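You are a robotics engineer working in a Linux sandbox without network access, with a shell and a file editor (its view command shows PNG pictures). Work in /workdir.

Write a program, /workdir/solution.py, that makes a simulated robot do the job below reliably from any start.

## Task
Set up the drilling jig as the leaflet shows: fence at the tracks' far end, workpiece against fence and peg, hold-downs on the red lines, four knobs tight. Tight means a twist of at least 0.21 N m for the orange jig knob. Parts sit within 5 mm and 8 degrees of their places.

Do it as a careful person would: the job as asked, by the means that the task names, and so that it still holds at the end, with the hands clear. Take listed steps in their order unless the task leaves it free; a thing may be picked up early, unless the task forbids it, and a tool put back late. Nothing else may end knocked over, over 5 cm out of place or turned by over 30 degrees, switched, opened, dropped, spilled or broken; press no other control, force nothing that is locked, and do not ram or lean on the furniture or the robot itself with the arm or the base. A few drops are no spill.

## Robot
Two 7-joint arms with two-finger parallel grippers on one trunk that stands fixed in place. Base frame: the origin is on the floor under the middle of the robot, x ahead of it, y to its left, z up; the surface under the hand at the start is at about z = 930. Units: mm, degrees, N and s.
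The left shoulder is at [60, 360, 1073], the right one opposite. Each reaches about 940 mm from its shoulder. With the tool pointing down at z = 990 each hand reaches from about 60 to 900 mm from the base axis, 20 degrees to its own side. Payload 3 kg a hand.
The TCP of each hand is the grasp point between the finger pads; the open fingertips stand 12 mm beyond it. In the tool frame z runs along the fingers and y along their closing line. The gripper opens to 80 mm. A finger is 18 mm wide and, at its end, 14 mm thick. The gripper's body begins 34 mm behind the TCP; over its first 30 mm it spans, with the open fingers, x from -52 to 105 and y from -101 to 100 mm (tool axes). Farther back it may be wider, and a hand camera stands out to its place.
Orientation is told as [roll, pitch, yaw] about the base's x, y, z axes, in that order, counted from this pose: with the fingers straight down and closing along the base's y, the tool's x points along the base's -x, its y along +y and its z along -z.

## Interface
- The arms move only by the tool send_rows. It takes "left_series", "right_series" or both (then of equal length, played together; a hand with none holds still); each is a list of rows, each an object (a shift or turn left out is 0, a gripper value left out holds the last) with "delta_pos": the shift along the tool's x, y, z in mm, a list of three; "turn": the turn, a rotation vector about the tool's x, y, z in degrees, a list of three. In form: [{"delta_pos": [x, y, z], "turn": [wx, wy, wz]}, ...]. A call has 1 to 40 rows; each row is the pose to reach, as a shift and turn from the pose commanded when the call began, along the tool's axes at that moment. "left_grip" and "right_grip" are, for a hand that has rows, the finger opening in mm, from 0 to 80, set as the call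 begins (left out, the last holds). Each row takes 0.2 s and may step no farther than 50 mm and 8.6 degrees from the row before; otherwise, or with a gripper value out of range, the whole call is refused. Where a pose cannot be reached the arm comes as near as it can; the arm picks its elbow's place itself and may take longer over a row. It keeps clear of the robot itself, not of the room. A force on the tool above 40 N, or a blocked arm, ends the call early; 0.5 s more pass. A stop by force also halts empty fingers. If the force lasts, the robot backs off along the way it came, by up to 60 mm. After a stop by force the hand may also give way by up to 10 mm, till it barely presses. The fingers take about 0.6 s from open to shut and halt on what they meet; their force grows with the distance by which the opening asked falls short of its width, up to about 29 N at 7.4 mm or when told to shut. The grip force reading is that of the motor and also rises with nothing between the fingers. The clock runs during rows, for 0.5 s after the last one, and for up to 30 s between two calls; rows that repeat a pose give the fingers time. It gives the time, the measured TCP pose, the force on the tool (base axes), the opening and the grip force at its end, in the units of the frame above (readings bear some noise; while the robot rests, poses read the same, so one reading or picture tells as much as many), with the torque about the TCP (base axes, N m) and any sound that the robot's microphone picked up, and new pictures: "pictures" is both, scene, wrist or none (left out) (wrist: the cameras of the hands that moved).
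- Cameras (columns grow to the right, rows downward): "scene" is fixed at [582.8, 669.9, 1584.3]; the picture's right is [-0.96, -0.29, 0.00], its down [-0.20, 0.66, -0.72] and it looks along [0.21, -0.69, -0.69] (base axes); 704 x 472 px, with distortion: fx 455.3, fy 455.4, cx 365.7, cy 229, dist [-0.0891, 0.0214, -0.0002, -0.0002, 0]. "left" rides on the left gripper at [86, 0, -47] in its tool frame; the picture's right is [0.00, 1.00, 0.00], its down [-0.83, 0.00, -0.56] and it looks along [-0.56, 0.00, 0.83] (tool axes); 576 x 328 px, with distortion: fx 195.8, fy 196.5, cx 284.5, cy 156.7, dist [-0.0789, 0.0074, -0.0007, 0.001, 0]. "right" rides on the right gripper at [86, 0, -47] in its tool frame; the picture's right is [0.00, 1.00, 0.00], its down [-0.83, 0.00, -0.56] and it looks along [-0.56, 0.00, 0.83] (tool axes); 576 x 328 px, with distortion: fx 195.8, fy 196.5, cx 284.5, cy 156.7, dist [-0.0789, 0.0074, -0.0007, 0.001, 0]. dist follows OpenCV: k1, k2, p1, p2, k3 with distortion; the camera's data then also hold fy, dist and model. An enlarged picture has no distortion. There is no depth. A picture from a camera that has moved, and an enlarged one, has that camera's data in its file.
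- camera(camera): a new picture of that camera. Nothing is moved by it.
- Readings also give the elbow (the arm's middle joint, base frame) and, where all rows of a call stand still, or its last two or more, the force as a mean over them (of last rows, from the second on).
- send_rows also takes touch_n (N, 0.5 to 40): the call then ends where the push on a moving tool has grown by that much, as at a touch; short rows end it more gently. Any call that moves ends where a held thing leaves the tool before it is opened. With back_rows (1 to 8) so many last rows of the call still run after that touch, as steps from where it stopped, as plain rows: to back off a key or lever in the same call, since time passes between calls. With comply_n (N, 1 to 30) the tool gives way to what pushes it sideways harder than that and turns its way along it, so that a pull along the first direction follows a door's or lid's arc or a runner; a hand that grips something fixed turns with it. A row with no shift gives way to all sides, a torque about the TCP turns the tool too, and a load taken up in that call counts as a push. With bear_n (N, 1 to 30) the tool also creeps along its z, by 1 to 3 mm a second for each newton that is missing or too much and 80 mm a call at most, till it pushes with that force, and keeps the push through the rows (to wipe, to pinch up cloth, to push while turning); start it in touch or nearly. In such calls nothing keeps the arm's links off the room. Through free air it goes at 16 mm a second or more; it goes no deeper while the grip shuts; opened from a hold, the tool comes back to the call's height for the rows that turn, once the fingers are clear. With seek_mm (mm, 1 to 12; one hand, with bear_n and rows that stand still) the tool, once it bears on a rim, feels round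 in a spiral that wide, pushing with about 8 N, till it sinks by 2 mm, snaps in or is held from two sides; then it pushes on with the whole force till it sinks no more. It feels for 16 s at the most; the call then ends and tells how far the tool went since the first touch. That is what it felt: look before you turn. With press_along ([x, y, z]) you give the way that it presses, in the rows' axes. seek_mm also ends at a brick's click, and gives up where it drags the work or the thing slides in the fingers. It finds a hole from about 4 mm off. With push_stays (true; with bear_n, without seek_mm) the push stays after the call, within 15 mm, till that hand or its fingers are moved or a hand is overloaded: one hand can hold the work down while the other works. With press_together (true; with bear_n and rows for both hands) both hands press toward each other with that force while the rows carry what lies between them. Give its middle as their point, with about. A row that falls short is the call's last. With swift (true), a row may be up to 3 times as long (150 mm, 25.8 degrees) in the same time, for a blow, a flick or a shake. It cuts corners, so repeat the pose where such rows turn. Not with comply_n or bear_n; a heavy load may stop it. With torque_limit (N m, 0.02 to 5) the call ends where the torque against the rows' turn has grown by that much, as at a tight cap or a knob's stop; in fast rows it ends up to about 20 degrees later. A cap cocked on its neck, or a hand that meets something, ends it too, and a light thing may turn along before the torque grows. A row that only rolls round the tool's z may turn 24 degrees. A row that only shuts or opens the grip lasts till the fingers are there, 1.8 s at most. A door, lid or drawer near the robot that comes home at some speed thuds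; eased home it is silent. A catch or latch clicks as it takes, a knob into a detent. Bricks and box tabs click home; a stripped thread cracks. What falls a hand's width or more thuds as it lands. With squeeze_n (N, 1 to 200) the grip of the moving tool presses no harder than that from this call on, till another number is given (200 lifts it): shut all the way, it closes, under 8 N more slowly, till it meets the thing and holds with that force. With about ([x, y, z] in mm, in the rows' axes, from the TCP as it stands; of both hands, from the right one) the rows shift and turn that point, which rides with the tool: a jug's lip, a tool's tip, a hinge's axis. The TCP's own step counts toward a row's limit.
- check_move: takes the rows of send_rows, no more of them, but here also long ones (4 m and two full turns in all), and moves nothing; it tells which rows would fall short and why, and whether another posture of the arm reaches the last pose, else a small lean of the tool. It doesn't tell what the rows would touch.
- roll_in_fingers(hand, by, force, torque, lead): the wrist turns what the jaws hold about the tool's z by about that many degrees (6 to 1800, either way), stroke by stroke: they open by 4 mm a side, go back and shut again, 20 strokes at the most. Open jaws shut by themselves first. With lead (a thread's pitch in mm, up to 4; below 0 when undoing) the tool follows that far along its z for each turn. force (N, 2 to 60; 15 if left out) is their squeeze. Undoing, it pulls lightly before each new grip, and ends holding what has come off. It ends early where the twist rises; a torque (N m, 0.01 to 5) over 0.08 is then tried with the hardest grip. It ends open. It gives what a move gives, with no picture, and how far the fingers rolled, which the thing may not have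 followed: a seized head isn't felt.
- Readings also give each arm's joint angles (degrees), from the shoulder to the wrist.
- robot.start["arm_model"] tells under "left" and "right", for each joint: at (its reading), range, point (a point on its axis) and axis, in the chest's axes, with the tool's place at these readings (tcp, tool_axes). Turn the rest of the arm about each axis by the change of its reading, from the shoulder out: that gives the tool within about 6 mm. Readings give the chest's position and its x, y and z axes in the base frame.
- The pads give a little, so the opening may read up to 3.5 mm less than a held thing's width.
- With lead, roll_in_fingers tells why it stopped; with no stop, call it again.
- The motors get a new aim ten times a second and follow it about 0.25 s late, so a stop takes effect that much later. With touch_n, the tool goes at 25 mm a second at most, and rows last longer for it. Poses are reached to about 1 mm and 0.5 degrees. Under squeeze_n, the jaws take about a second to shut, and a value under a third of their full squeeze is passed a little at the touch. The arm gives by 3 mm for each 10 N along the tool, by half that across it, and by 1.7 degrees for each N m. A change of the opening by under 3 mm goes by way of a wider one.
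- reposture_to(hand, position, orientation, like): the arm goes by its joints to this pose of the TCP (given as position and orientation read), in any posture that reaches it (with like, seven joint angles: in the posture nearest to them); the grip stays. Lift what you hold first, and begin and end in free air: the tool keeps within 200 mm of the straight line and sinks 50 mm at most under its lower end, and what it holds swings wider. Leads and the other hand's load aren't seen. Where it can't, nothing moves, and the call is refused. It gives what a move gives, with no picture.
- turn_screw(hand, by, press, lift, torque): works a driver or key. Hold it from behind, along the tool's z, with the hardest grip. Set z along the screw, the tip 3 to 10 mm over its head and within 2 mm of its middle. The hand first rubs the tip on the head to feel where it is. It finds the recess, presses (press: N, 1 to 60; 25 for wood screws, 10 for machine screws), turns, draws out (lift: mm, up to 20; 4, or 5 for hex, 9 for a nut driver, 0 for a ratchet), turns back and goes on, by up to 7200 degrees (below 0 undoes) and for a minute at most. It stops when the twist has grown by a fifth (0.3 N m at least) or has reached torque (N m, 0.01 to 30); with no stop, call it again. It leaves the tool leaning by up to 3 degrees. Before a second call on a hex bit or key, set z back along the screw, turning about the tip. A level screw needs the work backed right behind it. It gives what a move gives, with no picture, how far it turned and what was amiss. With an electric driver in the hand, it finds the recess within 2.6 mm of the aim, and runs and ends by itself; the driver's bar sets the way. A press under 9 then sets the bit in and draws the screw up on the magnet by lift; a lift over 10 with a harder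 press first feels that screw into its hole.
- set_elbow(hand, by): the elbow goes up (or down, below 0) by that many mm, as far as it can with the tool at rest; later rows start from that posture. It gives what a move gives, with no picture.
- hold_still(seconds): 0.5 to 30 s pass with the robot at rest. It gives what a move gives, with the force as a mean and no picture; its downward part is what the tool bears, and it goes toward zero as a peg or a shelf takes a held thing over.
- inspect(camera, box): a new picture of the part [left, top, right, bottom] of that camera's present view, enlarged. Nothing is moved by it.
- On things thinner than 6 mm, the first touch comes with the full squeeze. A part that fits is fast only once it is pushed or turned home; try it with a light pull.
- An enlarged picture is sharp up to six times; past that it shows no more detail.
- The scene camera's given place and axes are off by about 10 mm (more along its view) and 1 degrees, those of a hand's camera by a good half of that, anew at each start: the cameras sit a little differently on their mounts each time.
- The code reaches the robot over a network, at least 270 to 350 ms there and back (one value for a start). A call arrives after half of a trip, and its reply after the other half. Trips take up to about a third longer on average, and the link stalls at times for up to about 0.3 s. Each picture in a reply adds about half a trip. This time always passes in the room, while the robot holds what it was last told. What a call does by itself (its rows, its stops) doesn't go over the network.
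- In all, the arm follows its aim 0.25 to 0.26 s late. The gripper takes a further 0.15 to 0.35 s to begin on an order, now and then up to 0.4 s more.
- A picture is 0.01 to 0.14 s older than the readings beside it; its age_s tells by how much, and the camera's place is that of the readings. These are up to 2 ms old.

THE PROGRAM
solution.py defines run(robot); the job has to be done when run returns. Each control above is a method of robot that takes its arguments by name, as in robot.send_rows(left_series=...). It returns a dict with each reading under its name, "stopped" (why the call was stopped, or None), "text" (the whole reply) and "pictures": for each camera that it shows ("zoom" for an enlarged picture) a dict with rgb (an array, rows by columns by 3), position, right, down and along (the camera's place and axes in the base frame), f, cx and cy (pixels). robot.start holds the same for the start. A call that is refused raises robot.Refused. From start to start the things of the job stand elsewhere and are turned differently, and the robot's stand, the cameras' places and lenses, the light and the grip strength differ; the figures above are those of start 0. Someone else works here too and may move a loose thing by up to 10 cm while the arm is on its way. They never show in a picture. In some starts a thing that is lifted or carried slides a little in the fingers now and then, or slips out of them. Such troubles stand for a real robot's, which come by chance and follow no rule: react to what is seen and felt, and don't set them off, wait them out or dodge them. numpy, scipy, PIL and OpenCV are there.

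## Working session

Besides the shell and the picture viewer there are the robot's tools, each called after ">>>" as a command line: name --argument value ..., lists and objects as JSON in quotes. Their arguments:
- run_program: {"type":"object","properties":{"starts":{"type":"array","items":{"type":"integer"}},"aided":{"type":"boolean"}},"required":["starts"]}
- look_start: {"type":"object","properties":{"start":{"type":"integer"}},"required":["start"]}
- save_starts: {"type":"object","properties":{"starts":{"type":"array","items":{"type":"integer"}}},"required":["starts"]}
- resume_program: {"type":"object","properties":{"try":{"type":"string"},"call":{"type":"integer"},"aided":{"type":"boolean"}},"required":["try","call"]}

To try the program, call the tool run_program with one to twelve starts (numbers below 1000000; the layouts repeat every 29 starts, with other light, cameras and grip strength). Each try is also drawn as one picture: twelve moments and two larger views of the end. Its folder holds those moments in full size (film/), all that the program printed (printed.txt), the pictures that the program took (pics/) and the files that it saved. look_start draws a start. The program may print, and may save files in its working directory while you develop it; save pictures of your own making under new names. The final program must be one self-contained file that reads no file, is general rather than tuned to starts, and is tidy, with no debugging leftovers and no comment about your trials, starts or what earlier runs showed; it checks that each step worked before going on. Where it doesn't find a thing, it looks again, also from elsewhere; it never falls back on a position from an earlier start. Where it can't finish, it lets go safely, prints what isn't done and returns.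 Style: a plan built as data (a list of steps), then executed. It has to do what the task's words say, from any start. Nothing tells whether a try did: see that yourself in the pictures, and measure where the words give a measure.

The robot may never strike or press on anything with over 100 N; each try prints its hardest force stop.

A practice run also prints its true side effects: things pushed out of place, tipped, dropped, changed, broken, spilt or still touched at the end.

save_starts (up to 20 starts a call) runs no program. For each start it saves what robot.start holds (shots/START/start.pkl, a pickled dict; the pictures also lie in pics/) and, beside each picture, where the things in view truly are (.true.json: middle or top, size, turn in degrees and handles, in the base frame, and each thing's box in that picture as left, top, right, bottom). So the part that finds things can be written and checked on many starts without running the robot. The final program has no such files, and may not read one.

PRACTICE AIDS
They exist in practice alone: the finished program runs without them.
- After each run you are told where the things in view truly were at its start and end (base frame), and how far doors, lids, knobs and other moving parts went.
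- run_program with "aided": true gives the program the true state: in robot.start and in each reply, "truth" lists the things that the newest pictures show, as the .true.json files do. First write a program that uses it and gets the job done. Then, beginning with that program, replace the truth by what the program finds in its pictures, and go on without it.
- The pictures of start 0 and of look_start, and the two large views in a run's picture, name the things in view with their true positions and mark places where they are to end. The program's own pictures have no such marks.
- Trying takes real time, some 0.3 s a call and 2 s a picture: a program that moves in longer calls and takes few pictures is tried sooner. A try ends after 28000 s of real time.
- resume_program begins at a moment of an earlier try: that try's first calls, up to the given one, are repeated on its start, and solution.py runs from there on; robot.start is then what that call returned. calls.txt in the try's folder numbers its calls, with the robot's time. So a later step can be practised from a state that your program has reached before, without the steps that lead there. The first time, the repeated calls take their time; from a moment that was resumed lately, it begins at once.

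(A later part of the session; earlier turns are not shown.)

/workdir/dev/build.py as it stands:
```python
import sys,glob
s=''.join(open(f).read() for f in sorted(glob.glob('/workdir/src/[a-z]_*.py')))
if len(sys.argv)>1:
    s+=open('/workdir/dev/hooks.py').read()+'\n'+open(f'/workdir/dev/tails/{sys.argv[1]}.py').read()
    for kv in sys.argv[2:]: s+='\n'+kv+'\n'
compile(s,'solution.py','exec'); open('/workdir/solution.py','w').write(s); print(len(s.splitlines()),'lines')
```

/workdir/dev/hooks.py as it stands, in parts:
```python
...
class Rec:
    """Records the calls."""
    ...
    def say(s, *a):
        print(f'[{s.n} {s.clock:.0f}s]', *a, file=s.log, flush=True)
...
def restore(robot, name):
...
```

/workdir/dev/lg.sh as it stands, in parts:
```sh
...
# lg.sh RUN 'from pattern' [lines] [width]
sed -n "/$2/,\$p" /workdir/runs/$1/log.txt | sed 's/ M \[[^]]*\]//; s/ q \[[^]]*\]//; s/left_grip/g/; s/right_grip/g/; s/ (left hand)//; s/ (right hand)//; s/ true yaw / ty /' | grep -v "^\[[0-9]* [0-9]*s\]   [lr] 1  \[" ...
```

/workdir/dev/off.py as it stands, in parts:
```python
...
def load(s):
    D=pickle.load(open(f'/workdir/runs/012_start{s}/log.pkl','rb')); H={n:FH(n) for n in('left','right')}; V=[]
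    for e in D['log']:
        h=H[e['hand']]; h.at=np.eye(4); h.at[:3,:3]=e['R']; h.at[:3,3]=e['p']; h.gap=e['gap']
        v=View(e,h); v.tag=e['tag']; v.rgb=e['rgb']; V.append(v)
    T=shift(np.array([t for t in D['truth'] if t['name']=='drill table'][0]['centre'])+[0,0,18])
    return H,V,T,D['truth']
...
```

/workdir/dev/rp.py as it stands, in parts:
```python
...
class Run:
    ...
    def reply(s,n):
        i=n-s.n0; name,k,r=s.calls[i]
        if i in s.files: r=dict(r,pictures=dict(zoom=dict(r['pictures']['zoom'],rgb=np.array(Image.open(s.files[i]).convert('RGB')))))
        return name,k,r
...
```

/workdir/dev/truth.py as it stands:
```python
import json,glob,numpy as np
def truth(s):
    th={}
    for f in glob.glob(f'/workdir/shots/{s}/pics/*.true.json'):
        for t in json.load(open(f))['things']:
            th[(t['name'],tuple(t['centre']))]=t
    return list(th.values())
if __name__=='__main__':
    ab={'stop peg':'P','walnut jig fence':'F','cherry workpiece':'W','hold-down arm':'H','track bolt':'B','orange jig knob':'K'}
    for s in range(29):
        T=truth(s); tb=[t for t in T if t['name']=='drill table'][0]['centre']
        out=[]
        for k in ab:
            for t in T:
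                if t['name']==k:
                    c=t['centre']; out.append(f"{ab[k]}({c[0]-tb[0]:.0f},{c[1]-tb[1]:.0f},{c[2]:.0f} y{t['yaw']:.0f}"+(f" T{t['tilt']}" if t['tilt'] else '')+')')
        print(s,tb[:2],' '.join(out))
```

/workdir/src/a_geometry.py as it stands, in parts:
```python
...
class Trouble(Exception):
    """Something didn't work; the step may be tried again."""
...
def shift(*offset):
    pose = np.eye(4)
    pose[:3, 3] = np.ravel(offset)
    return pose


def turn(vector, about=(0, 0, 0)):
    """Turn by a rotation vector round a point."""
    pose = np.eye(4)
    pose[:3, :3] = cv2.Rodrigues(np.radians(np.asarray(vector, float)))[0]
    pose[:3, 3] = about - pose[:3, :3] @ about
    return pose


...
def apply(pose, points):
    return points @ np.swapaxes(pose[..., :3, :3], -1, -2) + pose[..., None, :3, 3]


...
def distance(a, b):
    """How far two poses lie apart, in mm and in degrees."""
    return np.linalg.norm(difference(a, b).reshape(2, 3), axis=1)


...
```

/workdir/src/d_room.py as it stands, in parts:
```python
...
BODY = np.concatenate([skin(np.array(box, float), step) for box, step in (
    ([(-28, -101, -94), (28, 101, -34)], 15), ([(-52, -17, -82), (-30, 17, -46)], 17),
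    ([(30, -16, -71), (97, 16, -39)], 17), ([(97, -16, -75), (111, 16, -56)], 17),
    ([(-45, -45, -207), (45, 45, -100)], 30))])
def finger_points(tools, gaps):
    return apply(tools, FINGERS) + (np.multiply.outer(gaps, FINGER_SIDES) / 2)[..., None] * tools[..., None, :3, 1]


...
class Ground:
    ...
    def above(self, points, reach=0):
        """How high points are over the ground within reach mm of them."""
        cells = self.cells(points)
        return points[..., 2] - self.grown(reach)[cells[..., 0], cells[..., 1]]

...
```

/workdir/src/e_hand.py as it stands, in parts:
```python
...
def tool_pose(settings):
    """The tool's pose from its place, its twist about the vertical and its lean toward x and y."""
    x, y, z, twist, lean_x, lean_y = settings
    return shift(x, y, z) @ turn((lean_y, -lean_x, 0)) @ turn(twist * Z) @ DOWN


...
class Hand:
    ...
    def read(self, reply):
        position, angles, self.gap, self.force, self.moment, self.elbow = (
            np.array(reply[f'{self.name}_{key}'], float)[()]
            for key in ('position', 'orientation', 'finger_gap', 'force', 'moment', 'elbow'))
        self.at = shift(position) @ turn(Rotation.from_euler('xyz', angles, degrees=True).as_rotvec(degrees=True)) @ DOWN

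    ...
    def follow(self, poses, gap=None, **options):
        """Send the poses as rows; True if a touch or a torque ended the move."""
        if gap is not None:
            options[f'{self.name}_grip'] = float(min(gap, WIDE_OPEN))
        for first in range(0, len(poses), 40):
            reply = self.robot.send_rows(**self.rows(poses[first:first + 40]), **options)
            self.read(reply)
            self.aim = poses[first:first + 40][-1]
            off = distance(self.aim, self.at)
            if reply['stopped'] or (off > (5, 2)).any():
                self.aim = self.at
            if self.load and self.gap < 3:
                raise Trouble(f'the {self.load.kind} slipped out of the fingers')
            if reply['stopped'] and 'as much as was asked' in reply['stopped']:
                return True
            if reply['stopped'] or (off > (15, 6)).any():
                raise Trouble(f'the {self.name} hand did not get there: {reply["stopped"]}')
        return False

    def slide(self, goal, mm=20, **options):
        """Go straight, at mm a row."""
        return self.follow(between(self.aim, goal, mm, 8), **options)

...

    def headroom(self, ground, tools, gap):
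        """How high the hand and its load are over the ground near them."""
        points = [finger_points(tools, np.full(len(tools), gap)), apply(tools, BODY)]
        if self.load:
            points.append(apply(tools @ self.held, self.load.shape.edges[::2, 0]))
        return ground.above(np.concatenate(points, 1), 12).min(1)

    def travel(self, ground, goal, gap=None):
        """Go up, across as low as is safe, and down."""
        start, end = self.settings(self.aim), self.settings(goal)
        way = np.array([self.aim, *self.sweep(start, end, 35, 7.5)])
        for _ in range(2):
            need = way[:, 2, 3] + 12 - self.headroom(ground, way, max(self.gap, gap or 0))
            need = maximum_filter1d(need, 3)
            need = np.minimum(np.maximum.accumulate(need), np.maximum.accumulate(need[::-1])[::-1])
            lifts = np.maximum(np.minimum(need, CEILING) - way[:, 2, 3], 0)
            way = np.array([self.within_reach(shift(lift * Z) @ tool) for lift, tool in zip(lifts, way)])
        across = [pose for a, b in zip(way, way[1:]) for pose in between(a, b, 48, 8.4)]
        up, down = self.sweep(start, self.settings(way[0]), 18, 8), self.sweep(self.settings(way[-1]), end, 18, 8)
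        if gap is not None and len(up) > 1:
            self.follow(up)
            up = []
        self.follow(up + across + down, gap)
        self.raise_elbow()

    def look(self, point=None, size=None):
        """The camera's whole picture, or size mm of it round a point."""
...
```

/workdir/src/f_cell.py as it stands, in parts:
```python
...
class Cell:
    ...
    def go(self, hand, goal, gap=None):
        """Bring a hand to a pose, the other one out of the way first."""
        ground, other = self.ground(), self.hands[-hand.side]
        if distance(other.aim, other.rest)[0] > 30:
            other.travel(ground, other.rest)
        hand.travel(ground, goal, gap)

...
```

View /workdir/start0/pics/000_scene.png

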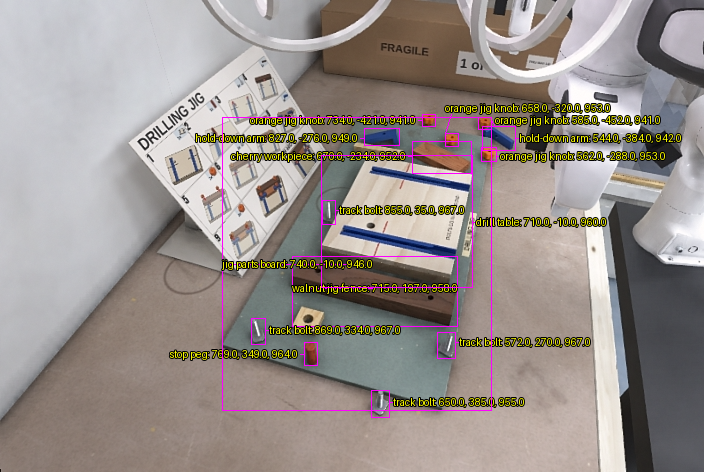

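```bash
cd /workdir; sed -n '/turned 120/,$p' runs/017_start2/log.txt | sed 's/left_grip/g/; s/ (left hand)//' | cut -c1-260 | head -75 | tail -45
```

```text
[293 555s] stroke 8 [-0.21 -0.01  0.04] [-0.7 -3.2  1.1] [([793.0, 41.0, 1023.0], -180.0, 1)]
[294 558s]   l 6 {'swift': True, 'g': 44.0} [791.8, 40.2, 1034.1] [0.1, -19.3, 30.3] F [0.7, 0.6, 0.3] M [-0.01, -0.04, -0.01] g 43.6 q [51, 52, -44, 60, 19, 65, 49]  
[295 561s]   l 7 {'torque_limit': 0.12, 'swift': True, 'g': 0.0} [793.3, 42.3, 1034.0] [0.5, -19.9, -90.2] F [-0.6, -2.9, 0.7] M [-0.18, 0.02, 0.03] g 29.6 q [24, 49, -8, 52, 26, 73, -78]  
[296 561s] stroke 9 [-0.18  0.02  0.03] [-0.6 -2.9  0.7] [([793.0, 41.0, 1023.0], 60.0, 1)]
[297 564s]   l 6 {'swift': True, 'g': 44.0} [791.5, 40.7, 1033.9] [0.0, -19.5, 30.6] F [-0.5, -0.4, -0.2] M [0.01, 0.05, -0.03] g 43.5 q [52, 53, -44, 60, 20, 65, 49]  
[298 567s]   l 7 {'torque_limit': 0.12, 'swift': True, 'g': 0.0} [792.0, 42.4, 1033.2] [0.7, -19.9, -90.1] F [-0.5, -2.8, -0.2] M [-0.16, 0.01, 0.04] g 29.3 q [25, 49, -11, 54, 28, 73, -79]  
[299 567s] stroke 10 [-0.16  0.01  0.04] [-0.5 -2.8 -0.2] [([792.0, 41.0, 1022.0], -60.0, 0)]
[300 570s]   l 6 {'swift': True, 'g': 44.0} [791.7, 40.2, 1033.5] [0.1, -19.7, 30.5] F [-0.1, 0.3, -0.1] M [0.02, 0.06, -0.02] g 43.8 q [53, 54, -47, 60, 22, 66, 48]  
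[301 573s]   l 7 {'torque_limit': 0.12, 'swift': True, 'g': 0.0} [793.0, 42.7, 1032.6] [0.7, -20.2, -90.2] F [0.5, -4.1, -0.2] M [-0.27, -0.05, -0.02] g 29.6 q [25, 49, -11, 54, 28, 73, -79]  
[302 573s] stroke 11 [-0.27 -0.05 -0.02] [ 0.5 -4.1 -0.2] [([793.0, 42.0, 1022.0], 180.0, 2)]
[303 577s]   l 6 {'swift': True, 'g': 44.0} [792.0, 40.6, 1033.0] [0.1, -19.6, 30.6] F [0.7, 0.3, 0.8] M [-0.04, 0.05, -0.01] g 43.5 q [52, 53, -46, 60, 21, 66, 48]  
[304 584s]   l 31 {'torque_limit': 0.12, 'swift': True, 'g': 0.0} [793.3, 43.2, 1032.1] [0.7, -20.0, -90.3] F [-0.9, -3.6, 0.1] M [-0.22, 0.01, 0.04] g 29.3 q [26, 49, -12, 53, 29, 73, -79]  
[305 584s] stroke 12 [-0.22  0.01  0.04] [-0.9 -3.6  0.1] [([793.0, 41.0, 1022.0], 60.0, 1)]
[306 588s]   l 6 {'swift': True, 'g': 44.0} [792.1, 40.4, 1032.2] [0.4, -19.7, 30.2] F [1.0, -0.1, -0.4] M [0.02, 0.07, -0.02] g 43.4 q [53, 54, -48, 60, 23, 66, 47]  
[307 596s]   l 31 {'torque_limit': 0.12, 'swift': True, 'g': 0.0} [792.9, 42.9, 1031.8] [0.4, -19.9, -90.0] F [-0.3, -4.0, -0.4] M [-0.23, -0.02, -0.01] g 29.7 q [25, 49, -11, 53, 28, 73, -79]  
[308 596s] stroke 13 [-0.23 -0.02 -0.01] [-0.3 -4.  -0.4] [([793.0, 42.0, 1021.0], -60.0, 1)]
[309 599s]   l 6 {'swift': True, 'g': 44.0} [791.3, 40.4, 1031.0] [0.2, -19.7, 29.9] F [-0.8, -0.3, -0.3] M [0.03, 0.01, -0.01] g 44.6 q [54, 54, -49, 61, 24, 65, 46]  
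[310 606s]   l 31 {'torque_limit': 0.12, 'swift': True, 'g': 0.0} [792.4, 42.3, 1031.3] [0.4, -19.7, -90.0] F [-5.7, -3.0, 0.5] M [-0.05, -0.07, 0.09] g 29.3 q [26, 50, -13, 53, 30, 73, -79]  
[311 606s] stroke 14 [-0.05 -0.07  0.09] [-5.7 -3.   0.5] [([792.0, 41.0, 1021.0], -180.0, 0)]
[312 610s]   l 6 {'swift': True, 'g': 44.0} [791.3, 40.3, 1031.4] [0.3, -19.7, 30.4] F [0.0, -0.7, 0.9] M [-0.01, -0.01, -0.01] g 44.3 q [53, 54, -47, 60, 22, 66, 48]  
[313 612s]   l 31 {'torque_limit': 0.12, 'swift': True, 'g': 0.0} [791.4, 40.3, 1031.2] [0.3, -19.7, 22.5] F [2.4, -1.8, -0.1] M [0.02, -0.15, -0.13] g 29.4 q [54, 52, -47, 64, 24, 62, 39] stopped in row 4: the torque grew by the amount asked 
[313 612s] TROUBLE the left hand did not get there: stopped in row 4: the torque grew by the amount asked; the commanded pose is now the measured one
[314 615s]   l 11  [678.8, -18.5, 1028.5] [0.7, -19.4, -18.0] F [-6.9, 0.9, -4.3] M [0.15, 0.06, 0.2] g 33.4 q [67, 31, -40, 96, 20, 42, 3] stopped in row 10: the force on the tool passed its limit at 45 N (the readings are from after the stop) 
[314 615s] TROUBLE the left hand did not get there: stopped in row 10: the force on the tool passed its limit at 45 N (the readings are from after the stop); the commanded pose is now the measured one
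[315 622s]   l 24 {'g': 80.0} [521.6, -29.8, 1129.2] [-0.1, 24.9, 179.7] F [0.5, -0.1, 0.1] M [0.02, -0.01, 0.02] g 79.8 q [67, -1, -23, 117, -24, 48, -123]  
[317 622s] locate knob [317] 0.33 [701.6 -17.9 989.1] yaw 34.1 tilt 0.0 ERR [ 15.6   3.1 -31.9] true yaw 152.0 tilt 0
[318 630s]   l 27  [403.6, 420.2, 1120.3] [-0.2, 0.2, -0.3] F [0.3, 0.6, 0.5] M [0.01, 0.0, -0.02] g 79.8 q [20, -42, -25, 146, -17, 74, 6]  
[319 632s]    set_elbow left [403.7, 420.3, 1120.2] [-70.1, 364.6, 1372.4] [-3, -38, -6, 147, -4, 72, -7] None clock: 632.2 left_position: [403.7, 420.3, 1120.2] left_orientation: [-0.2, 0.2, -0.3] left_force: [
[320 639s]   r 27 {'right_grip': 80.0} [749.3, -89.9, 1117.6] [0.1, 25.3, -179.8] F [0.7, -0.5, -0.2] M [0.01, -0.03, 0.01] g 79.3 q [21, 21, 3, 91, -15, 46, -149]  
[322 639s] locate knob [322] 0.31 [667.3  -9.7 993.6] yaw 90.8 tilt 90.0 ERR [-18.7  11.3 -27.4] true yaw 152.0 tilt 0
[323 647s]   r 27  [400.1, -421.3, 1119.5] [0.1, -0.1, -0.3] F [-0.1, -0.9, 1.3] M [0.0, 0.0, 0.04] g 79.3 q [-6, -39, -3, 147, -2, 71, -8]  
[324 653s]   l 27 {'g': 80.0} [579.6, 231.0, 1127.9] [-0.1, 25.2, -179.9] F [-0.1, 1.1, -0.6] M [0.0, -0.01, 0.02] g 79.8 q [40, -17, -24, 134, -22, 38, -150]  
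[326 656s]   l 8 {'g': 80.0} [769.5, 230.2, 1129.2] [0.0, 25.2, -179.8] F [-0.4, -0.9, -0.2] M [-0.03, 0.02, -0.03] g 79.8 q [34, 18, -26, 96, 5, 43, -172]  
[328 663s]   l 27  [398.3, 420.3, 1119.7] [0.3, -0.3, 0.2] F [0.7, 0.5, 0.3] M [-0.01, 0.0, 0.0] g 79.8 q [11, -41, -18, 147, -12, 73, 2]  
[329 664s]    set_elbow left [398.8, 420.0, 1119.8] [-77.5, 374.6, 1366.2] [2, -40, -10, 148, -7, 72, -4] None clock: 664.5 left_position: [398.8, 420.0, 1119.8] left_orientation: [0.3, -0.3, 0.1] left_force: [-
[330 671s]   r 27 {'right_grip': 80.0} [580.1, -349.7, 1129.6] [0.0, 24.9, -179.9] F [-0.3, 0.3, 0.8] M [-0.02, 0.0, -0.02] g 79.3 q [37, -22, -34, 137, -22, 38, -163]  
[331 672s]    set_elbow right [579.9, -349.6, 1129.3] [39.1, -397.5, 1397.0] [22, -20, -20, 138, -12, 36, -170] None clock: 672.3 left_position: [398.7, 420.3, 1119.7] left_orientation: [0.3, -0.3, 0.1] left_force: [-
[333 672s] locate knob [333] 0.69 [ 614.5 -356.9  953.3] yaw 49.2 tilt 0.0 ERR [-0.5  0.1  0.3] true yaw 169.0 tilt 0
[334 676s]   r 8 {'right_grip': 80.0} [771.0, -348.6, 1126.9] [0.0, 24.8, -180.0] F [0.5, 0.0, -0.5] M [0.0, -0.01, -0.01] g 79.3 q [21, 16, -22, 99, 8, 42, -184]  
[336 676s] locate knob [336] 0.66 [ 614.1 -357.5  953.2] yaw 49.4 tilt 0.0 ERR [-0.9 -0.5  0.2] true yaw 169.0 tilt 0
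[337 685s]   r 27  [400.6, -419.8, 1119.2] [-0.2, -0.3, -0.2] F [-1.2, -0.5, 0.2] M [0.02, 0.0, -0.03] g 79.3 q [0, -39, -9, 147, -6, 71, -4]  
[338 690s]   l 25 {'g': 80.0} [639.9, -0.1, 1104.4] [6.9, 23.7, -163.5] F [-0.8, 0.1, -0.1] M [0.0, -0.01, 0.02] g 79.8 q [36, 12, -2, 104, -19, 44, -120]  
[340 690s] locate knob [340] 0.30 [685.2 -24.5 989.1] yaw 25.2 tilt 0.0 ERR [ -0.8  -3.5 -31.9] true yaw 152.0 tilt 0
[341 698s]   l 25  [400.9, 420.5, 1120.6] [-0.4, 0.1, -0.2] F [0.4, -0.8, 0.0] M [0.04, -0.02, 0.03] g 79.8 q [1, -39, -10, 147, -6, 72, -4]  
[342 704s]   r 25 {'right_grip': 80.0} [638.4, -120.1, 1102.0] [-7.3, 24.2, 163.6] F [-0.3, 0.4, 0.3] M [0.01, -0.02, 0.01] g 79.3 q [36, 2, -12, 119, -16, 37, -131]  
```

```bash
cd /workdir; cat shots/0/pics/000_scene.true.json | python3 -c "
import json,sys
d=json.load(sys.stdin)
print({k:v for k,v in d.items() if k!='things'})
for t in d['things']: print(t)
" | cut -c1-330; python3 dev/truth.py | cut -c1-420
```

```text
{'time_s': 0.0}
{'name': 'stop peg', 'centre': [769.0, 349.0, 964.0], 'size': [16.0, 16.0, 45.0], 'yaw': 142.0, 'tilt': 0, 'foot_top_z': [942.0, 987.0], 'box': [304, 342, 317, 365]}
{'name': 'walnut jig fence', 'centre': [715.0, 197.0, 958.0], 'size': [280.0, 50.0, 32.0], 'yaw': 0.0, 'tilt': 0, 'foot_top_z': [942.0, 974.0], 'box': [292, 256, 457, 326]}
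{'name': 'cherry workpiece', 'centre': [670.0, -234.0, 952.0], 'size': [130.0, 56.0, 20.0], 'yaw': -24.0, 'tilt': 0, 'foot_top_z': [942.0, 962.0], 'box': [412, 141, 471, 173]}
{'name': 'hold-down arm', 'centre': [544.0, -384.0, 942.0], 'size': [82.0, 24.0, 32.0], 'yaw': -41.0, 'tilt': 90, 'foot_top_z': [930.0, 954.0], 'box': [482, 126, 515, 150]}
{'name': 'hold-down arm', 'centre': [827.0, -276.0, 949.0], 'size': [82.0, 24.0, 32.0], 'yaw': -166.0, 'tilt': 16, 'foot_top_z': [923.0, 976.0], 'box': [364, 128, 399, 145]}
{'name': 'track bolt', 'centre': [650.0, 385.0, 955.0], 'size': [19.0, 24.0, 49.0], 'yaw': -16.0, 'tilt': 0, 'foot_top_z': [930.0, 979.0], 'box': [371, 390, 389, 417]}
{'name': 'track bolt', 'centre': [869.0, 334.0, 967.0], 'size': [19.0, 24.0, 49.0], 'yaw': 39.0, 'tilt': 0, 'foot_top_z': [942.0, 991.0], 'box': [251, 318, 265, 344]}
{'name': 'track bolt', 'centre': [572.0, 270.0, 967.0], 'size': [19.0, 24.0, 49.0], 'yaw': -109.0, 'tilt': 0, 'foot_top_z': [942.0, 991.0], 'box': [437, 332, 455, 358]}
{'name': 'track bolt', 'centre': [855.0, 35.0, 967.0], 'size': [19.0, 24.0, 49.0], 'yaw': -89.0, 'tilt': 0, 'foot_top_z': [942.0, 991.0], 'box': [322, 200, 335, 224]}
{'name': 'orange jig knob', 'centre': [562.0, -288.0, 953.0], 'size': [30.0, 35.0, 22.0], 'yaw': 174.0, 'tilt': 0, 'foot_top_z': [942.0, 964.0], 'box': [481, 147, 496, 161]}
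{'name': 'orange jig knob', 'centre': [585.0, -452.0, 941.0], 'size': [30.0, 35.0, 22.0], 'yaw': 25.0, 'tilt': 0, 'foot_top_z': [930.0, 952.0], 'box': [478, 117, 491, 129]}
{'name': 'orange jig knob', 'centre': [658.0, -320.0, 953.0], 'size': [30.0, 35.0, 22.0], 'yaw': -105.0, 'tilt': 0, 'foot_top_z': [942.0, 964.0], 'box': [445, 133, 458, 146]}
{'name': 'orange jig knob', 'centre': [734.0, -421.0, 941.0], 'size': [30.0, 35.0, 22.0], 'yaw': 99.0, 'tilt': 0, 'foot_top_z': [930.0, 952.0], 'box': [422, 114, 435, 126]}
{'name': 'drill table', 'centre': [710.0, -10.0, 960.0], 'size': [300.0, 240.0, 36.0], 'yaw': -90.0, 'tilt': 0, 'foot_top_z': [942.0, 978.0], 'box': [321, 155, 472, 287]}
{'name': 'jig parts board', 'centre': [740.0, -10.0, 946.0], 'size': [750.0, 360.0, 32.0], 'yaw': -90.0, 'tilt': 0, 'foot_top_z': [930.0, 962.0], 'box': [222, 117, 491, 410]}
0 [710.0, -10.0] P(59,359,964 y142) F(5,207,958 y0) W(-40,-224,952 y-24) H(-166,-374,942 y-41 T90) H(117,-266,949 y-166 T16) B(-60,395,955 y-16) B(159,344,967 y39) B(-138,280,967 y-109) B(145,45,967 y-89) K(-148,-278,953 y174) K(-125,-442,941 y25) K(-52,-310,953 y-105) K(24,-411,941 y99)
1 [710.0, -60.0] P(190,300,964 y117) F(5,207,958 y0) W(-55,-209,952 y0) H(-44,-428,937 y39 T16) H(81,-265,949 y-126 T16) B(-180,183,955 y-22) B(-118,417,955 y155) B(-29,418,937 y89 T98) B(-188,295,955 y-10) K(-203,-236,941 y-170 T180) K(-170,-366,941 y168) K(-88,-314,953 y-111) K(-20,-350,953 y-180)
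2 [710.0, -60.0] P(140,317,964 y-126) F(50,217,958 y179) W(-55,-209,952 y0) H(-176,-277,943 y166 T6) H(130,-316,949 y92 T16) B(132,278,967 y16) B(-154,390,955 y60) B(-191,151,955 y-96) B(51,367,967 y-146) K(-95,-285,953 y-180) K(-160,-392,941 y-124) K(44,-325,953 y-144) K(-27,-445,941 y-80)
3 [710.0, 90.0] P(100,346,964 y169) F(5,207,958 y0) W(-55,-209,952 y0) H(-100,-422,937 y-124 T16) H(125,-357,949 y142 T16) B(-38,256,967 y78) B(69,403,955 y-111) B(20,422,955 y-46) B(-131,308,967 y-51) K(-176,-290,945 y-70 T90) K(-173,-401,941 y17) K(-20,-285,953 y-180) K(-7,-422,941 y-57)
4 [710.0, 40.0] P(132,285,964 y93) F(5,207,958 y0) W(-55,-209,952 y0) H(-183,-137,942 y-74 T90) H(-125,-421,937 y-122 T16) B(92,399,955 y11) B(-72,260,967 y111) B(178,264,967 y99) B(196,206,967 y127) K(-95,-285,953 y180) K(-73,-358,953 y3) K(68,-234,953 y-27) K(34,-336,953 y161)
5 [760.0, -10.0] P(48,260,964 y147) F(5,207,958 y0) W(-55,-209,952 y0) H(15,-427,937 y-64 T16) H(-167,-196,943 y117 T6) B(-28,419,955 y170) B(-162,131,955 y-17) B(-181,236,955 y10) B(-188,308,955 y10) K(-111,-288,953 y-6) K(-197,-284,941 y154 T180) K(-47,-271,953 y-174) K(30,-326,953 y-123)
6 [710.0, 40.0] P(148,352,964 y-125) F(5,207,958 y0) W(-55,-209,952 y0) H(-180,-114,937 y91 T16) H(146,-327,949 y72 T16) B(-7,425,938 y-6 T101) B(-52,396,955 y8) B(194,193,967 y53) B(199,147,967 y39) K(-82,-268,953 y-2) K(-118,-346,953 y48) K(55,-292,953 y1) K(66,-362,953 y158)
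7 [710.0, 40.0] P(179,322,964 y39) F(5,207,958 y0) W(-55,-209,952 y0) H(100,-226,958 y-128) H(75,-420,937 y153 T16) B(-187,305,955 y-115) B(133,337,967 y135) B(-166,67,955 y106) B(-121,282,967 y-34) K(-175,-247,941 y103) K(-121,-314,953 y150) K(2,-298,953 y73) K(-62,-408,941 y-87)
8 [710.0, 40.0] P(83,394,952 y167) F(15,231,958 y1) W(-55,-209,952 y0) H(55,-224,955 y109 T34) H(140,-241,958 y-90) B(5,355,967 y85) B(82,336,967 y-76) B(151,38,967 y-108) B(-38,393,955 y22) K(-201,-290,941 y175 T180) K(-87,-393,941 y82) K(-43,-275,953 y-44) K(26,-416,941 y36)
9 [710.0, -10.0] P(54,268,964 y-129) F(25,200,958 y5) W(-55,-209,952 y0) H(80,-241,958 y-90) H(22,-408,937 y-16 T16) B(61,393,955 y23) B(-130,299,967 y103) B(112,368,967 y-98) B(166,295,967 y167) K(-95,-319,953 y-28) K(-99,-449,941 y14) K(34,-300,953 y-5) K(-40,-426,941 y-158)
10 [710.0, 40.0] P(167,269,964 y-27) F(5,207,958 y0) W(-55,-209,952 y0) H(111,-383,950 y-144 T90) H(70,-300,949 y21 T16) B(-197,12,937 y-6 T98) B(68,342,967 y22) B(-148,337,967 y124) B(-97,420,955 y-53) K(-95,-285,953 y-180) K(-164,-311,945 y79 T90) K(-42,-274,953 y9) K(-46,-435,941 y-91)
11 [710.0, 90.0] P(94,348,964 y-128) F(2,248,958 y163) W(-55,-209,952 y0) H(70,-210,958 y-118) H(76,-388,943 y-78 T6) B(-147,348,967 y-50) B(-161,64,955 y-177) B(140,362,967 y-130) B(194,277,967 y83) K(-95,-285,953 y180) K(-95,-350,953 y180) K(7,-285,953 y-119) K(65,-317,953 y-84)
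12 [710.0, 40.0] P(113,367,964 y-171) F(5,207,958 y0) W(-55,-209,952 y0) H(106,-212,958 y-74) H(81,-404,942 y8 T90) B(-34,316,967 y-23) B(-23,431,955 y156) B(-185,253,955 y-55) B(134,326,967 y135) K(-173,-293,941 y-131) K(-138,-432,941 y-148) K(-2,-285,953 y-111) K(-43,-363,953 y70)
13 [710.0, 40.0] P(177,333,964 y103) F(47,190,958 y1) W(-55,-209,952 y0) H(100,-191,958 y156) H(121,-353,949 y-163 T16) B(34,252,967 y100) B(134,355,967 y-37) B(164,260,967 y-66) B(-181,376,955 y-135) K(-122,-285,953 y-117) K(-90,-443,941 y-149) K(-30,-325,953 y128) K(29,-425,941 y147)
14 [710.0, 40.0] P(135,369,964 y-79) F(-27,210,958 y-6) W(-55,-209,952 y0) H(16,-411,943 y-95 T6) H(140,-241,958 y-90) B(-31,416,955 y-45) B(-166,126,955 y-96) B(-100,388,955 y77) B(-195,356,937 y-171 T98) K(-95,-285,953 y180) K(-155,-388,945 y179 T90) K(26,-321,953 y-12) K(-56,-432,941 y14)
15 [710.0, 40.0] P(15,405,938 y10 T90) F(5,207,958 y0) W(-55,-209,952 y0) H(157,-253,949 y-134 T16) H(70,-402,942 y-174 T90) B(-134,335,967 y-4) B(-180,6,955 y161) B(-177,254,955 y94) B(-47,285,967 y-156) K(-172,-250,941 y-104) K(-181,-366,941 y11) K(5,-298,953 y88) K(-25,-408,941 y77)
16 [760.0, 90.0] P(106,338,964 y-23) F(5,207,958 y0) W(-55,-209,952 y0) H(-33,-425,937 y150 T16) H(83,-250,949 y0 T16) B(-94,421,938 y3 T101) B(-147,11,967 y44) B(177,268,967 y145) B(-184,339,955 y57) K(-147,-323,953 y109) K(-95,-350,953 y-180) K(43,-327,953 y125) K(-20,-350,953 y-180)
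17 [710.0, 40.0] P(144,323,964 y178) F(5,207,958 y0) W(-55,-209,952 y0) H(101,-375,943 y-124 T6) H(110,-266,949 y95 T16) B(70,372,967 y14) B(27,294,967 y-164) B(-8,428,955 y-47) B(-166,300,955 y151) K(-176,-301,941 y-12) K(-110,-405,941 y81) K(-66,-297,953 y102) K(32,-324,953 y-170)
18 [710.0, 40.0] P(111,348,964 y-156) F(-35,212,958 y-177) W(-55,-209,952 y0) H(47,-271,949 y-8 T16) H(144,-313,949 y-70 T16) B(164,338,967 y-90) B(-178,294,955 y104) B(-167,95,955 y139) B(192,279,967 y78) K(-95,-285,953 y180) K(-75,-361,953 y67) K(-20,-285,953 y180) K(63,-392,941 y162)
19 [710.0, 40.0] P(59,341,964 y59) F(5,207,958 y0) W(-55,-209,952 y0) H(50,-345,948 y87 T18) H(127,-271,949 y-113 T16) B(87,394,955 y107) B(-166,240,955 y-104) B(30,302,967 y-104) B(184,221,967 y-150) K(-187,-226,941 y-22) K(-176,-349,941 y-145) K(-10,-276,953 y41) K(-94,-387,943 y5 T11)
20 [710.0, -60.0] P(177,273,964 y114) F(5,207,958 y0) W(-55,-209,952 y0) H(77,-288,949 y-1 T16) H(-73,-421,937 y-88 T16) B(-176,24,955 y50) B(24,426,955 y-146) B(174,105,967 y-4) B(-59,259,967 y-104) K(-191,-268,941 y105) K(-186,-379,941 y-85) K(0,-290,953 y97) K(-97,-345,953 y45)
21 [710.0, 40.0] P(120,320,964 y-170) F(5,207,958 y0) W(-55,-209,952 y0) H(109,-223,958 y-134) H(-160,-314,943 y-129 T6) B(55,401,955 y159) B(49,290,967 y144) B(-164,398,955 y58) B(-104,350,967 y92) K(-95,-285,953 y180) K(-111,-425,941 y-24) K(41,-323,953 y14) K(-23,-421,941 y-107)
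22 [760.0, 90.0] P(185,325,964 y5) F(5,207,958 y0) W(-55,-209,952 y0) H(-142,-372,944 y106 T25) H(156,-356,949 y-152 T16) B(29,412,955 y-175) B(40,275,967 y-39) B(-177,97,955 y-128) B(-26,423,955 y-158) K(-95,-285,953 y180) K(-73,-358,953 y53) K(65,-320,953 y154) K(-45,-436,941 y158)
23 [710.0, -10.0] P(62,410,938 y9 T90) F(5,207,958 y0) W(-55,-209,952 y0) H(-32,-420,937 y-47 T16) H(113,-297,949 y55 T16) B(23,389,955 y-147) B(-188,107,937 y9 T98) B(173,272,967 y47) B(-195,260,937 y179 T98) K(-132,-273,953 y178) K(-73,-314,953 y-115) K(8,-289,953 y128) K(4,-357,953 y59)
24 [710.0, -10.0] P(70,365,964 y-164) F(5,207,958 y0) W(-55,-209,952 y0) H(-106,-345,949 y1 T16) H(67,-281,949 y141 T16) B(-31,306,967 y-29) B(-176,199,955 y-99) B(-24,369,967 y-34) B(142,333,967 y168) K(-95,-285,953 y180) K(-76,-399,941 y73) K(-24,-308,953 y146) K(56,-398,941 y136)
25 [710.0, 40.0] P(154,339,964 y-9) F(5,207,958 y0) W(-55,-209,952 y0) H(-120,-444,937 y12 T16) H(27,-358,943 y-72 T6) B(126,293,967 y16) B(48,322,967 y-94) B(146,-29,967 y-180) B(31,269,967 y154) K(-198,-309,941 y-68 T180) K(-81,-362,953 y-123) K(-20,-285,953 y180) K(-26,-450,941 y100)
26 [710.0, 40.0] P(45,369,964 y-30) F(-13,218,958 y-176) W(-55,-209,952 y0) H(129,-275,949 y-30 T16) H(82,-381,943 y-165 T6) B(170,287,967 y-59) B(128,366,967 y122) B(196,110,967 y-47) B(-140,277,967 y75) K(-168,-302,941 y101) K(-140,-409,941 y11 T180) K(-35,-324,953 y-145) K(-59,-399,941 y-92)
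27 [760.0, -10.0] P(69,396,952 y-65) F(5,207,958 y0) W(-55,-209,952 y0) H(-176,-367,942 y93 T90) H(104,-331,949 y-21 T16) B(-144,307,967 y41) B(-178,129,955 y-144) B(-121,417,938 y0 T101) B(152,55,967 y39) K(-95,-285,953 y-180) K(-94,-406,945 y-11 T90) K(9,-282,953 y-81) K(86,-398,941 y90)
28 [710.0, 40.0] P(69,402,952 y166) F(5,207,958 y0) W(-55,-209,952 y0) H(-67,-463,937 y85 T16) H(-182,-387,937 y95 T16) B(35,308,967 y104) B(51,360,967 y-67) B(-46,420,938 y-2 T101) B(-190,351,938 y-91 T101) K(-187,-261,941 y-138) K(-122,-335,953 y82) K(-20,-285,953 y180) K(-20,-350,953 y180)
```

```bash
cd /workdir; python3 - <<'E'
import re
p='src/e_hand.py'; s=open(p).read()
old=s[s.index("            self.aim = poses[first:first + 40][-1]\n"):s.index("        return False\n\n    def slide")]
new='''            stop = reply['stopped']
            self.aim = self.at if stop else poses[first:first + 40][-1]
            if self.load and self.gap < 3:
                raise Trouble(f'the {self.load.kind} slipped out of the fingers')
            if stop and 'asked' in stop:
                return True
            if stop or (distance(self.aim, self.at) > (15, 6)).any():
                raise Trouble(f'the {self.name} hand did not get there: {stop or "out of reach"}')
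'''
s=s.replace(old,new)
s=s.replace('''    def headroom(self, ground, tools, gap):
        """How high the hand and its load are over the ground near them."""
        points = [finger_points(tools, np.full(len(tools), gap)), apply(tools, BODY)]
''','''    def headroom(self, ground, tools, *gaps):
        """How high the hand and its load are over the ground near them."""
        points = [apply(tools, BODY), *(finger_points(tools, np.full(len(tools), gap)) for gap in gaps)]
''')
s=s.replace("self.headroom(ground, way, max(self.gap, gap or 0))","self.headroom(ground, way, self.gap, self.gap if gap is None else gap)")
s=s.replace('''        if gap is not None and len(up) > 1:
            self.follow(up)
            up = []
        self.follow(up + across + down, gap)
''','''        if gap is not None and abs(gap - self.gap) > 3 and way[0, 2, 3] > start[2] + 3:
            self.follow(up)
            up = []
        self.follow(up + up[-1:] + across + across[-1:] * (len(down) > 1) + down, gap)
''')
open(p,'w').write(s)
E
cat > dev/tails/drag1.py <<'E'
def tb():
    t=[t for t in R.truth if t['name']=='drill table']
    return [(x['centre'],x['yaw']) for x in t]
def run(robot):
    global R
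    R = Rec(robot)
    cell, R.n = restore(R, '/workdir/runs/014_start5/state0.pkl')
    hand = cell.hands[1]
    for gap, press in ((60, 12), (60, 20), (60, 28), (0, 20)):
        over = cell.table @ tool_pose((-10, 0, 20, 0, 0, 0))
        cell.go(hand, over, gap)
        hand.slide(shift(-12 * Z) @ over, 1, touch_n=3)
        hand.follow([hand.aim] * 6, bear_n=press); hand.aim = hand.at
        hand.slide(shift(-8 * X) @ hand.aim, 1, bear_n=press); hand.aim = hand.at
        hand.slide(shift(20 * Z) @ hand.aim, 5)
        hand.look(); R.say('RESULT', gap, press, tb())
E
python3 dev/build.py drag1; python3 -c "
import pickle
for r in ('014_start5/state0','017_start2/state4','017_start2/above'): print(pickle.load(open('/workdir/runs/'+r+'.pkl','rb'))['n'])"; tail -2 runs/014_start5/calls.txt; sed -n 311,314p runs/017_start2/calls.txt
```

```text
1743 lines
62
215
245
61 96.4 s send_rows
62 96.8 s inspect
311 606.7 s inspect
312 609.7 s send_rows
313 611.9 s send_rows
314 614.8 s send_rows
```

>>> resume_program --try "runs/014_start5" --call 62 --aided true

```text
start 5: the program crashed; ended at 126 s after 13 calls; force stops 1, the hardest at 40 N; side effects: none; picture: runs/018_start5/film.png
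truly, at the start (base frame, mm): stop peg middle [808.0, 250.0, 964.0], turned 147.0 degrees; walnut jig fence middle [765.0, 197.0, 958.0], turned 0.0 degrees; cherry workpiece middle [705.0, -219.0, 952.0], turned 0.0 degrees; hold-down arm middle [775.0, -437.0, 937.0], turned -64.0 degrees; hold-down arm middle [593.0, -206.0, 943.0], turned 117.0 degrees; track bolt middle [732.0, 409.0, 955.0], turned 170.0 degrees; track bolt middle [598.0, 121.0, 955.0], turned -17.0 degrees; track bolt middle [579.0, 226.0, 955.0], turned 10.0 degrees; track bolt middle [572.0, 298.0, 955.0], turned 10.0 degrees; orange jig knob middle [649.0, -298.0, 953.0], turned -6.0 degrees; orange jig knob middle [563.0, -294.0, 941.0], turned 154.0 degrees; orange jig knob middle [713.0, -281.0, 953.0], turned -174.0 degrees; orange jig knob middle [790.0, -336.0, 953.0], turned -123.0 degrees; drill table middle [760.0, -10.0, 960.0], turned -90.0 degrees; jig parts board middle [790.0, -10.0, 946.0], turned -90.0 degrees
truly, at the end (base frame, mm): stop peg middle [808.0, 250.0, 964.0], turned 147.0 degrees; walnut jig fence middle [765.0, 197.0, 958.0], turned 0.0 degrees; cherry workpiece middle [705.0, -219.0, 952.0], turned 0.0 degrees; hold-down arm middle [775.0, -437.0, 937.0], turned -64.0 degrees; hold-down arm middle [593.0, -206.0, 943.0], turned 117.0 degrees; track bolt middle [732.0, 409.0, 955.0], turned 170.0 degrees; track bolt middle [598.0, 121.0, 955.0], turned -17.0 degrees; track bolt middle [579.0, 226.0, 955.0], turned 10.0 degrees; track bolt middle [572.0, 298.0, 955.0], turned 10.0 degrees; orange jig knob middle [649.0, -298.0, 953.0], turned -6.0 degrees; orange jig knob middle [563.0, -294.0, 941.0], turned 154.0 degrees; orange jig knob middle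 [713.0, -281.0, 953.0], turned -174.0 degrees; orange jig knob middle [790.0, -336.0, 953.0], turned -123.0 degrees; drill table middle [760.0, -10.0, 960.0], turned -90.0 degrees; jig parts board middle [790.0, -10.0, 946.0], turned -90.0 degrees; leaflet middle [1103.0, -9.0, 1063.0], turned -88.0 degrees
truly, parts that move: end chest top drawer slides from 0 (shut) to 420 (open) mm: 0 at the start, 0 to 0 on the way, 0 at the end
Traceback (most recent call last):
  File "solution.py", line 1738, in run
    cell.go(hand, over, gap)
    ~~~~~~~^^^^^^^^^^^^^^^^^
  File "solution.py", line 957, in go
    hand.travel(ground, goal, gap)
    ~~~~~~~~~~~^^^^^^^^^^^^^^^^^^^
  File "solution.py", line 860, in travel
    self.follow(up + up[-1:] + across + across[-1:] * (len(down) > 1) + down, gap)
    ~~~~~~~~~~~^^^^^^^^^^^^^^^^^^^^^^^^^^^^^^^^^^^^^^^^^^^^^^^^^^^^^^^^^^^^^^^^^^^
  File "solution.py", line 806, in follow
    raise Trouble(f'the {self.name} hand did not get there: {stop or "out of reach"}')
<run_path>.Trouble: the left hand did not get there: stopped in row 4 (left hand): the force on the tool passed its limit at 40 N (the readings are from after the stop); the commanded pose is now the measured one
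```

```bash
cd /workdir; sed 's/left_grip/g/; s/ (left hand)//' runs/018_start5/log.txt | cut -c1-250
```

```text
[63 104s]   l 28 {'g': 60.0} [748.7, -9.9, 998.1] [-0.1, 0.1, 0.0] F [0.2, -0.5, 0.1] M [0.01, 0.03, 0.03] g 60.0 q [36, 54, -15, 48, 13, 79, 24]  
[64 107s]   l 12 {'touch_n': 3} [748.6, -10.3, 990.3] [-0.1, 0.1, -0.1] F [0.9, -0.3, 1.0] M [0.02, -0.05, -0.04] g 60.0 q [36, 54, -15, 49, 13, 78, 24] stopped in row 11: TOUCH 
[65 109s]   l 6 {'bear_n': 12} [748.7, -10.3, 990.3] [0.0, -0.1, 0.0] F [-0.7, 0.6, 11.9] M [0.18, 0.14, 0.09] g 60.2 q [36, 54, -15, 50, 12, 78, 24]  
[66 112s]   l 9 {'bear_n': 12} [743.9, -9.1, 990.3] [0.0, -0.5, -0.2] F [6.9, 0.4, 11.2] M [0.34, 0.04, -0.24] g 60.2 q [37, 51, -16, 54, 12, 76, 24]  
[67 114s]   l 5  [741.4, -10.6, 1001.3] [-0.1, 0.1, -0.1] F [0.4, 0.0, 0.4] M [0.02, -0.03, 0.0] g 60.2 q [36, 51, -15, 53, 12, 78, 24]  
[68 114s] RESULT 60 12 [([760.0, -10.0, 960.0], -90.0)]
[69 116s]   l 4 {'g': 60.0} [747.3, -10.4, 990.6] [-0.3, 0.4, 0.4] F [1.1, 0.4, 2.4] M [0.13, -0.04, -0.1] g 60.2 q [36, 53, -15, 50, 13, 78, 24]  
[70 118s]   l 12 {'touch_n': 3} [747.0, -10.5, 990.4] [-0.1, 0.4, 0.3] F [0.1, -0.7, 1.6] M [0.02, -0.04, 0.01] g 60.2 q [36, 53, -15, 50, 12, 78, 24] stopped in row 4: TOUCH 
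[71 120s]   l 6 {'bear_n': 20} [747.0, -11.2, 990.3] [0.0, -0.1, 0.4] F [-3.7, 1.1, 21.0] M [0.35, 0.08, 0.03] g 60.1 q [36, 53, -15, 50, 12, 78, 24]  
[72 122s]   l 8 {'bear_n': 20} [743.0, -10.4, 990.4] [0.0, -0.6, 0.1] F [10.2, -0.6, 19.2] M [0.34, 0.04, -0.19] g 59.6 q [37, 51, -15, 54, 12, 76, 24]  
[73 124s]   l 4  [739.6, -11.9, 996.7] [-0.2, 0.4, 0.3] F [-0.1, 0.7, -0.5] M [0.04, 0.0, 0.02] g 60.0 q [36, 51, -15, 53, 12, 77, 24]  
[74 124s] RESULT 60 20 [([760.0, -10.0, 960.0], -90.0)]
[75 126s]   l 4 {'g': 60.0} [746.2, -11.0, 990.6] [0.0, 1.1, 0.3] F [-0.5, 0.1, -0.2] M [0.01, 0.01, -0.02] g 60.0 q [35, 54, -14, 48, 12, 80, 25] stopped in row 4: the force on the tool passed its limit at 40 N (the readings are from after the stop)
[75 126s] TROUBLE the left hand did not get there: stopped in row 4: the force on the tool passed its limit at 40 N (the readings are from after the stop); the commanded pose is now the measured one
```

```bash
cd /workdir; cat > dev/tails/knob2.py <<'E'
def kz():
    t=[t for t in R.truth if t['name']=='orange jig knob' and t['centre'][2]>1000]
    return [{k:v for k,v in x.items() if k not in('box','name','size')} for x in t]
def run(robot):
    global R
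    R = Rec(robot)
    cell, _ = restore(R, '/workdir/runs/017_start2/above.pkl'); R.n = 312
    hand = cell.hands[1]; hand.read(robot.start); hand.aim = hand.at
    axis = np.array([793.3, 41, 0])
    hand.follow([hand.aim] * 4)
    hand.follow([hand.aim] * 5, 0)
    for k in range(30):
        a = 3 if k < 14 else 6
        p = turn(-a * Z, axis) @ hand.aim
        hand.follow([turn(-a / 2 * Z, axis) @ hand.aim, p, p, p, p])
        if k % 5 == 4: hand.look(); R.say(kz())
        if 'crack' in R.last['text']: R.say(R.last['text'][-400:]); break
        if abs(hand.moment[2]) > 1.2: break
    R.say(R.last['text'])
E
python3 dev/build.py knob2
```

```text
1746 lines
```

>>> resume_program --try "runs/017_start2" --call 312 --aided true

```text
start 2: the program ran to its end; ended at 675 s after 38 calls; force stops 0; side effects: jig knob2 is still touched; picture: runs/019_start2/film.png
truly, at the start (base frame, mm): stop peg middle [850.0, 257.0, 964.0], turned -126.0 degrees; walnut jig fence middle [760.0, 157.0, 958.0], turned 179.0 degrees; cherry workpiece middle [655.0, -269.0, 952.0], turned 0.0 degrees; hold-down arm middle [534.0, -337.0, 943.0], turned 166.0 degrees; hold-down arm middle [840.0, -376.0, 949.0], turned 92.0 degrees; track bolt middle [842.0, 218.0, 967.0], turned 16.0 degrees; track bolt middle [556.0, 330.0, 955.0], turned 60.0 degrees; track bolt middle [519.0, 91.0, 955.0], turned -96.0 degrees; track bolt middle [761.0, 307.0, 967.0], turned -146.0 degrees; orange jig knob middle [615.0, -345.0, 953.0], turned -180.0 degrees; orange jig knob middle [550.0, -452.0, 941.0], turned -124.0 degrees; orange jig knob middle [754.0, -385.0, 953.0], turned -144.0 degrees; orange jig knob middle [683.0, -505.0, 941.0], turned -80.0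 degrees; drill table middle [710.0, -60.0, 960.0], turned -90.0 degrees; jig parts board middle [740.0, -60.0, 946.0], turned -90.0 degrees
truly, at the end (base frame, mm): stop peg middle [758.0, 15.0, 980.0], turned -146.0 degrees; walnut jig fence middle [794.0, -58.0, 994.0], turned -90.0 degrees; cherry workpiece middle [655.0, -269.0, 952.0], turned 0.0 degrees; hold-down arm middle [534.0, -337.0, 943.0], turned 166.0 degrees; hold-down arm middle [840.0, -376.0, 949.0], turned 92.0 degrees; track bolt middle [842.0, 218.0, 967.0], turned 16.0 degrees; track bolt middle [796.0, -159.0, 992.0], turned 90.0 degrees; track bolt middle [793.0, 41.0, 993.0], turned -93.0 degrees; track bolt middle [761.0, 307.0, 967.0], turned -146.0 degrees; orange jig knob middle [615.0, -345.0, 953.0], turned 180.0 degrees; orange jig knob middle [550.0, -452.0, 941.0], turned -124.0 degrees; orange jig knob middle [793.0, 41.0, 1021.0], turned 131.0 degrees; orange jig knob middle [683.0, -505.0, 941.0], turned -80.0 degrees; drill table middle [710.0, -59.0, 960.0], turned -90.0 degrees; jig parts board middle [740.0, -60.0, 946.0], turned -90.0 degrees; leaflet middle [1051.0, -97.0, 1063.0], turned -89.0 degrees
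```

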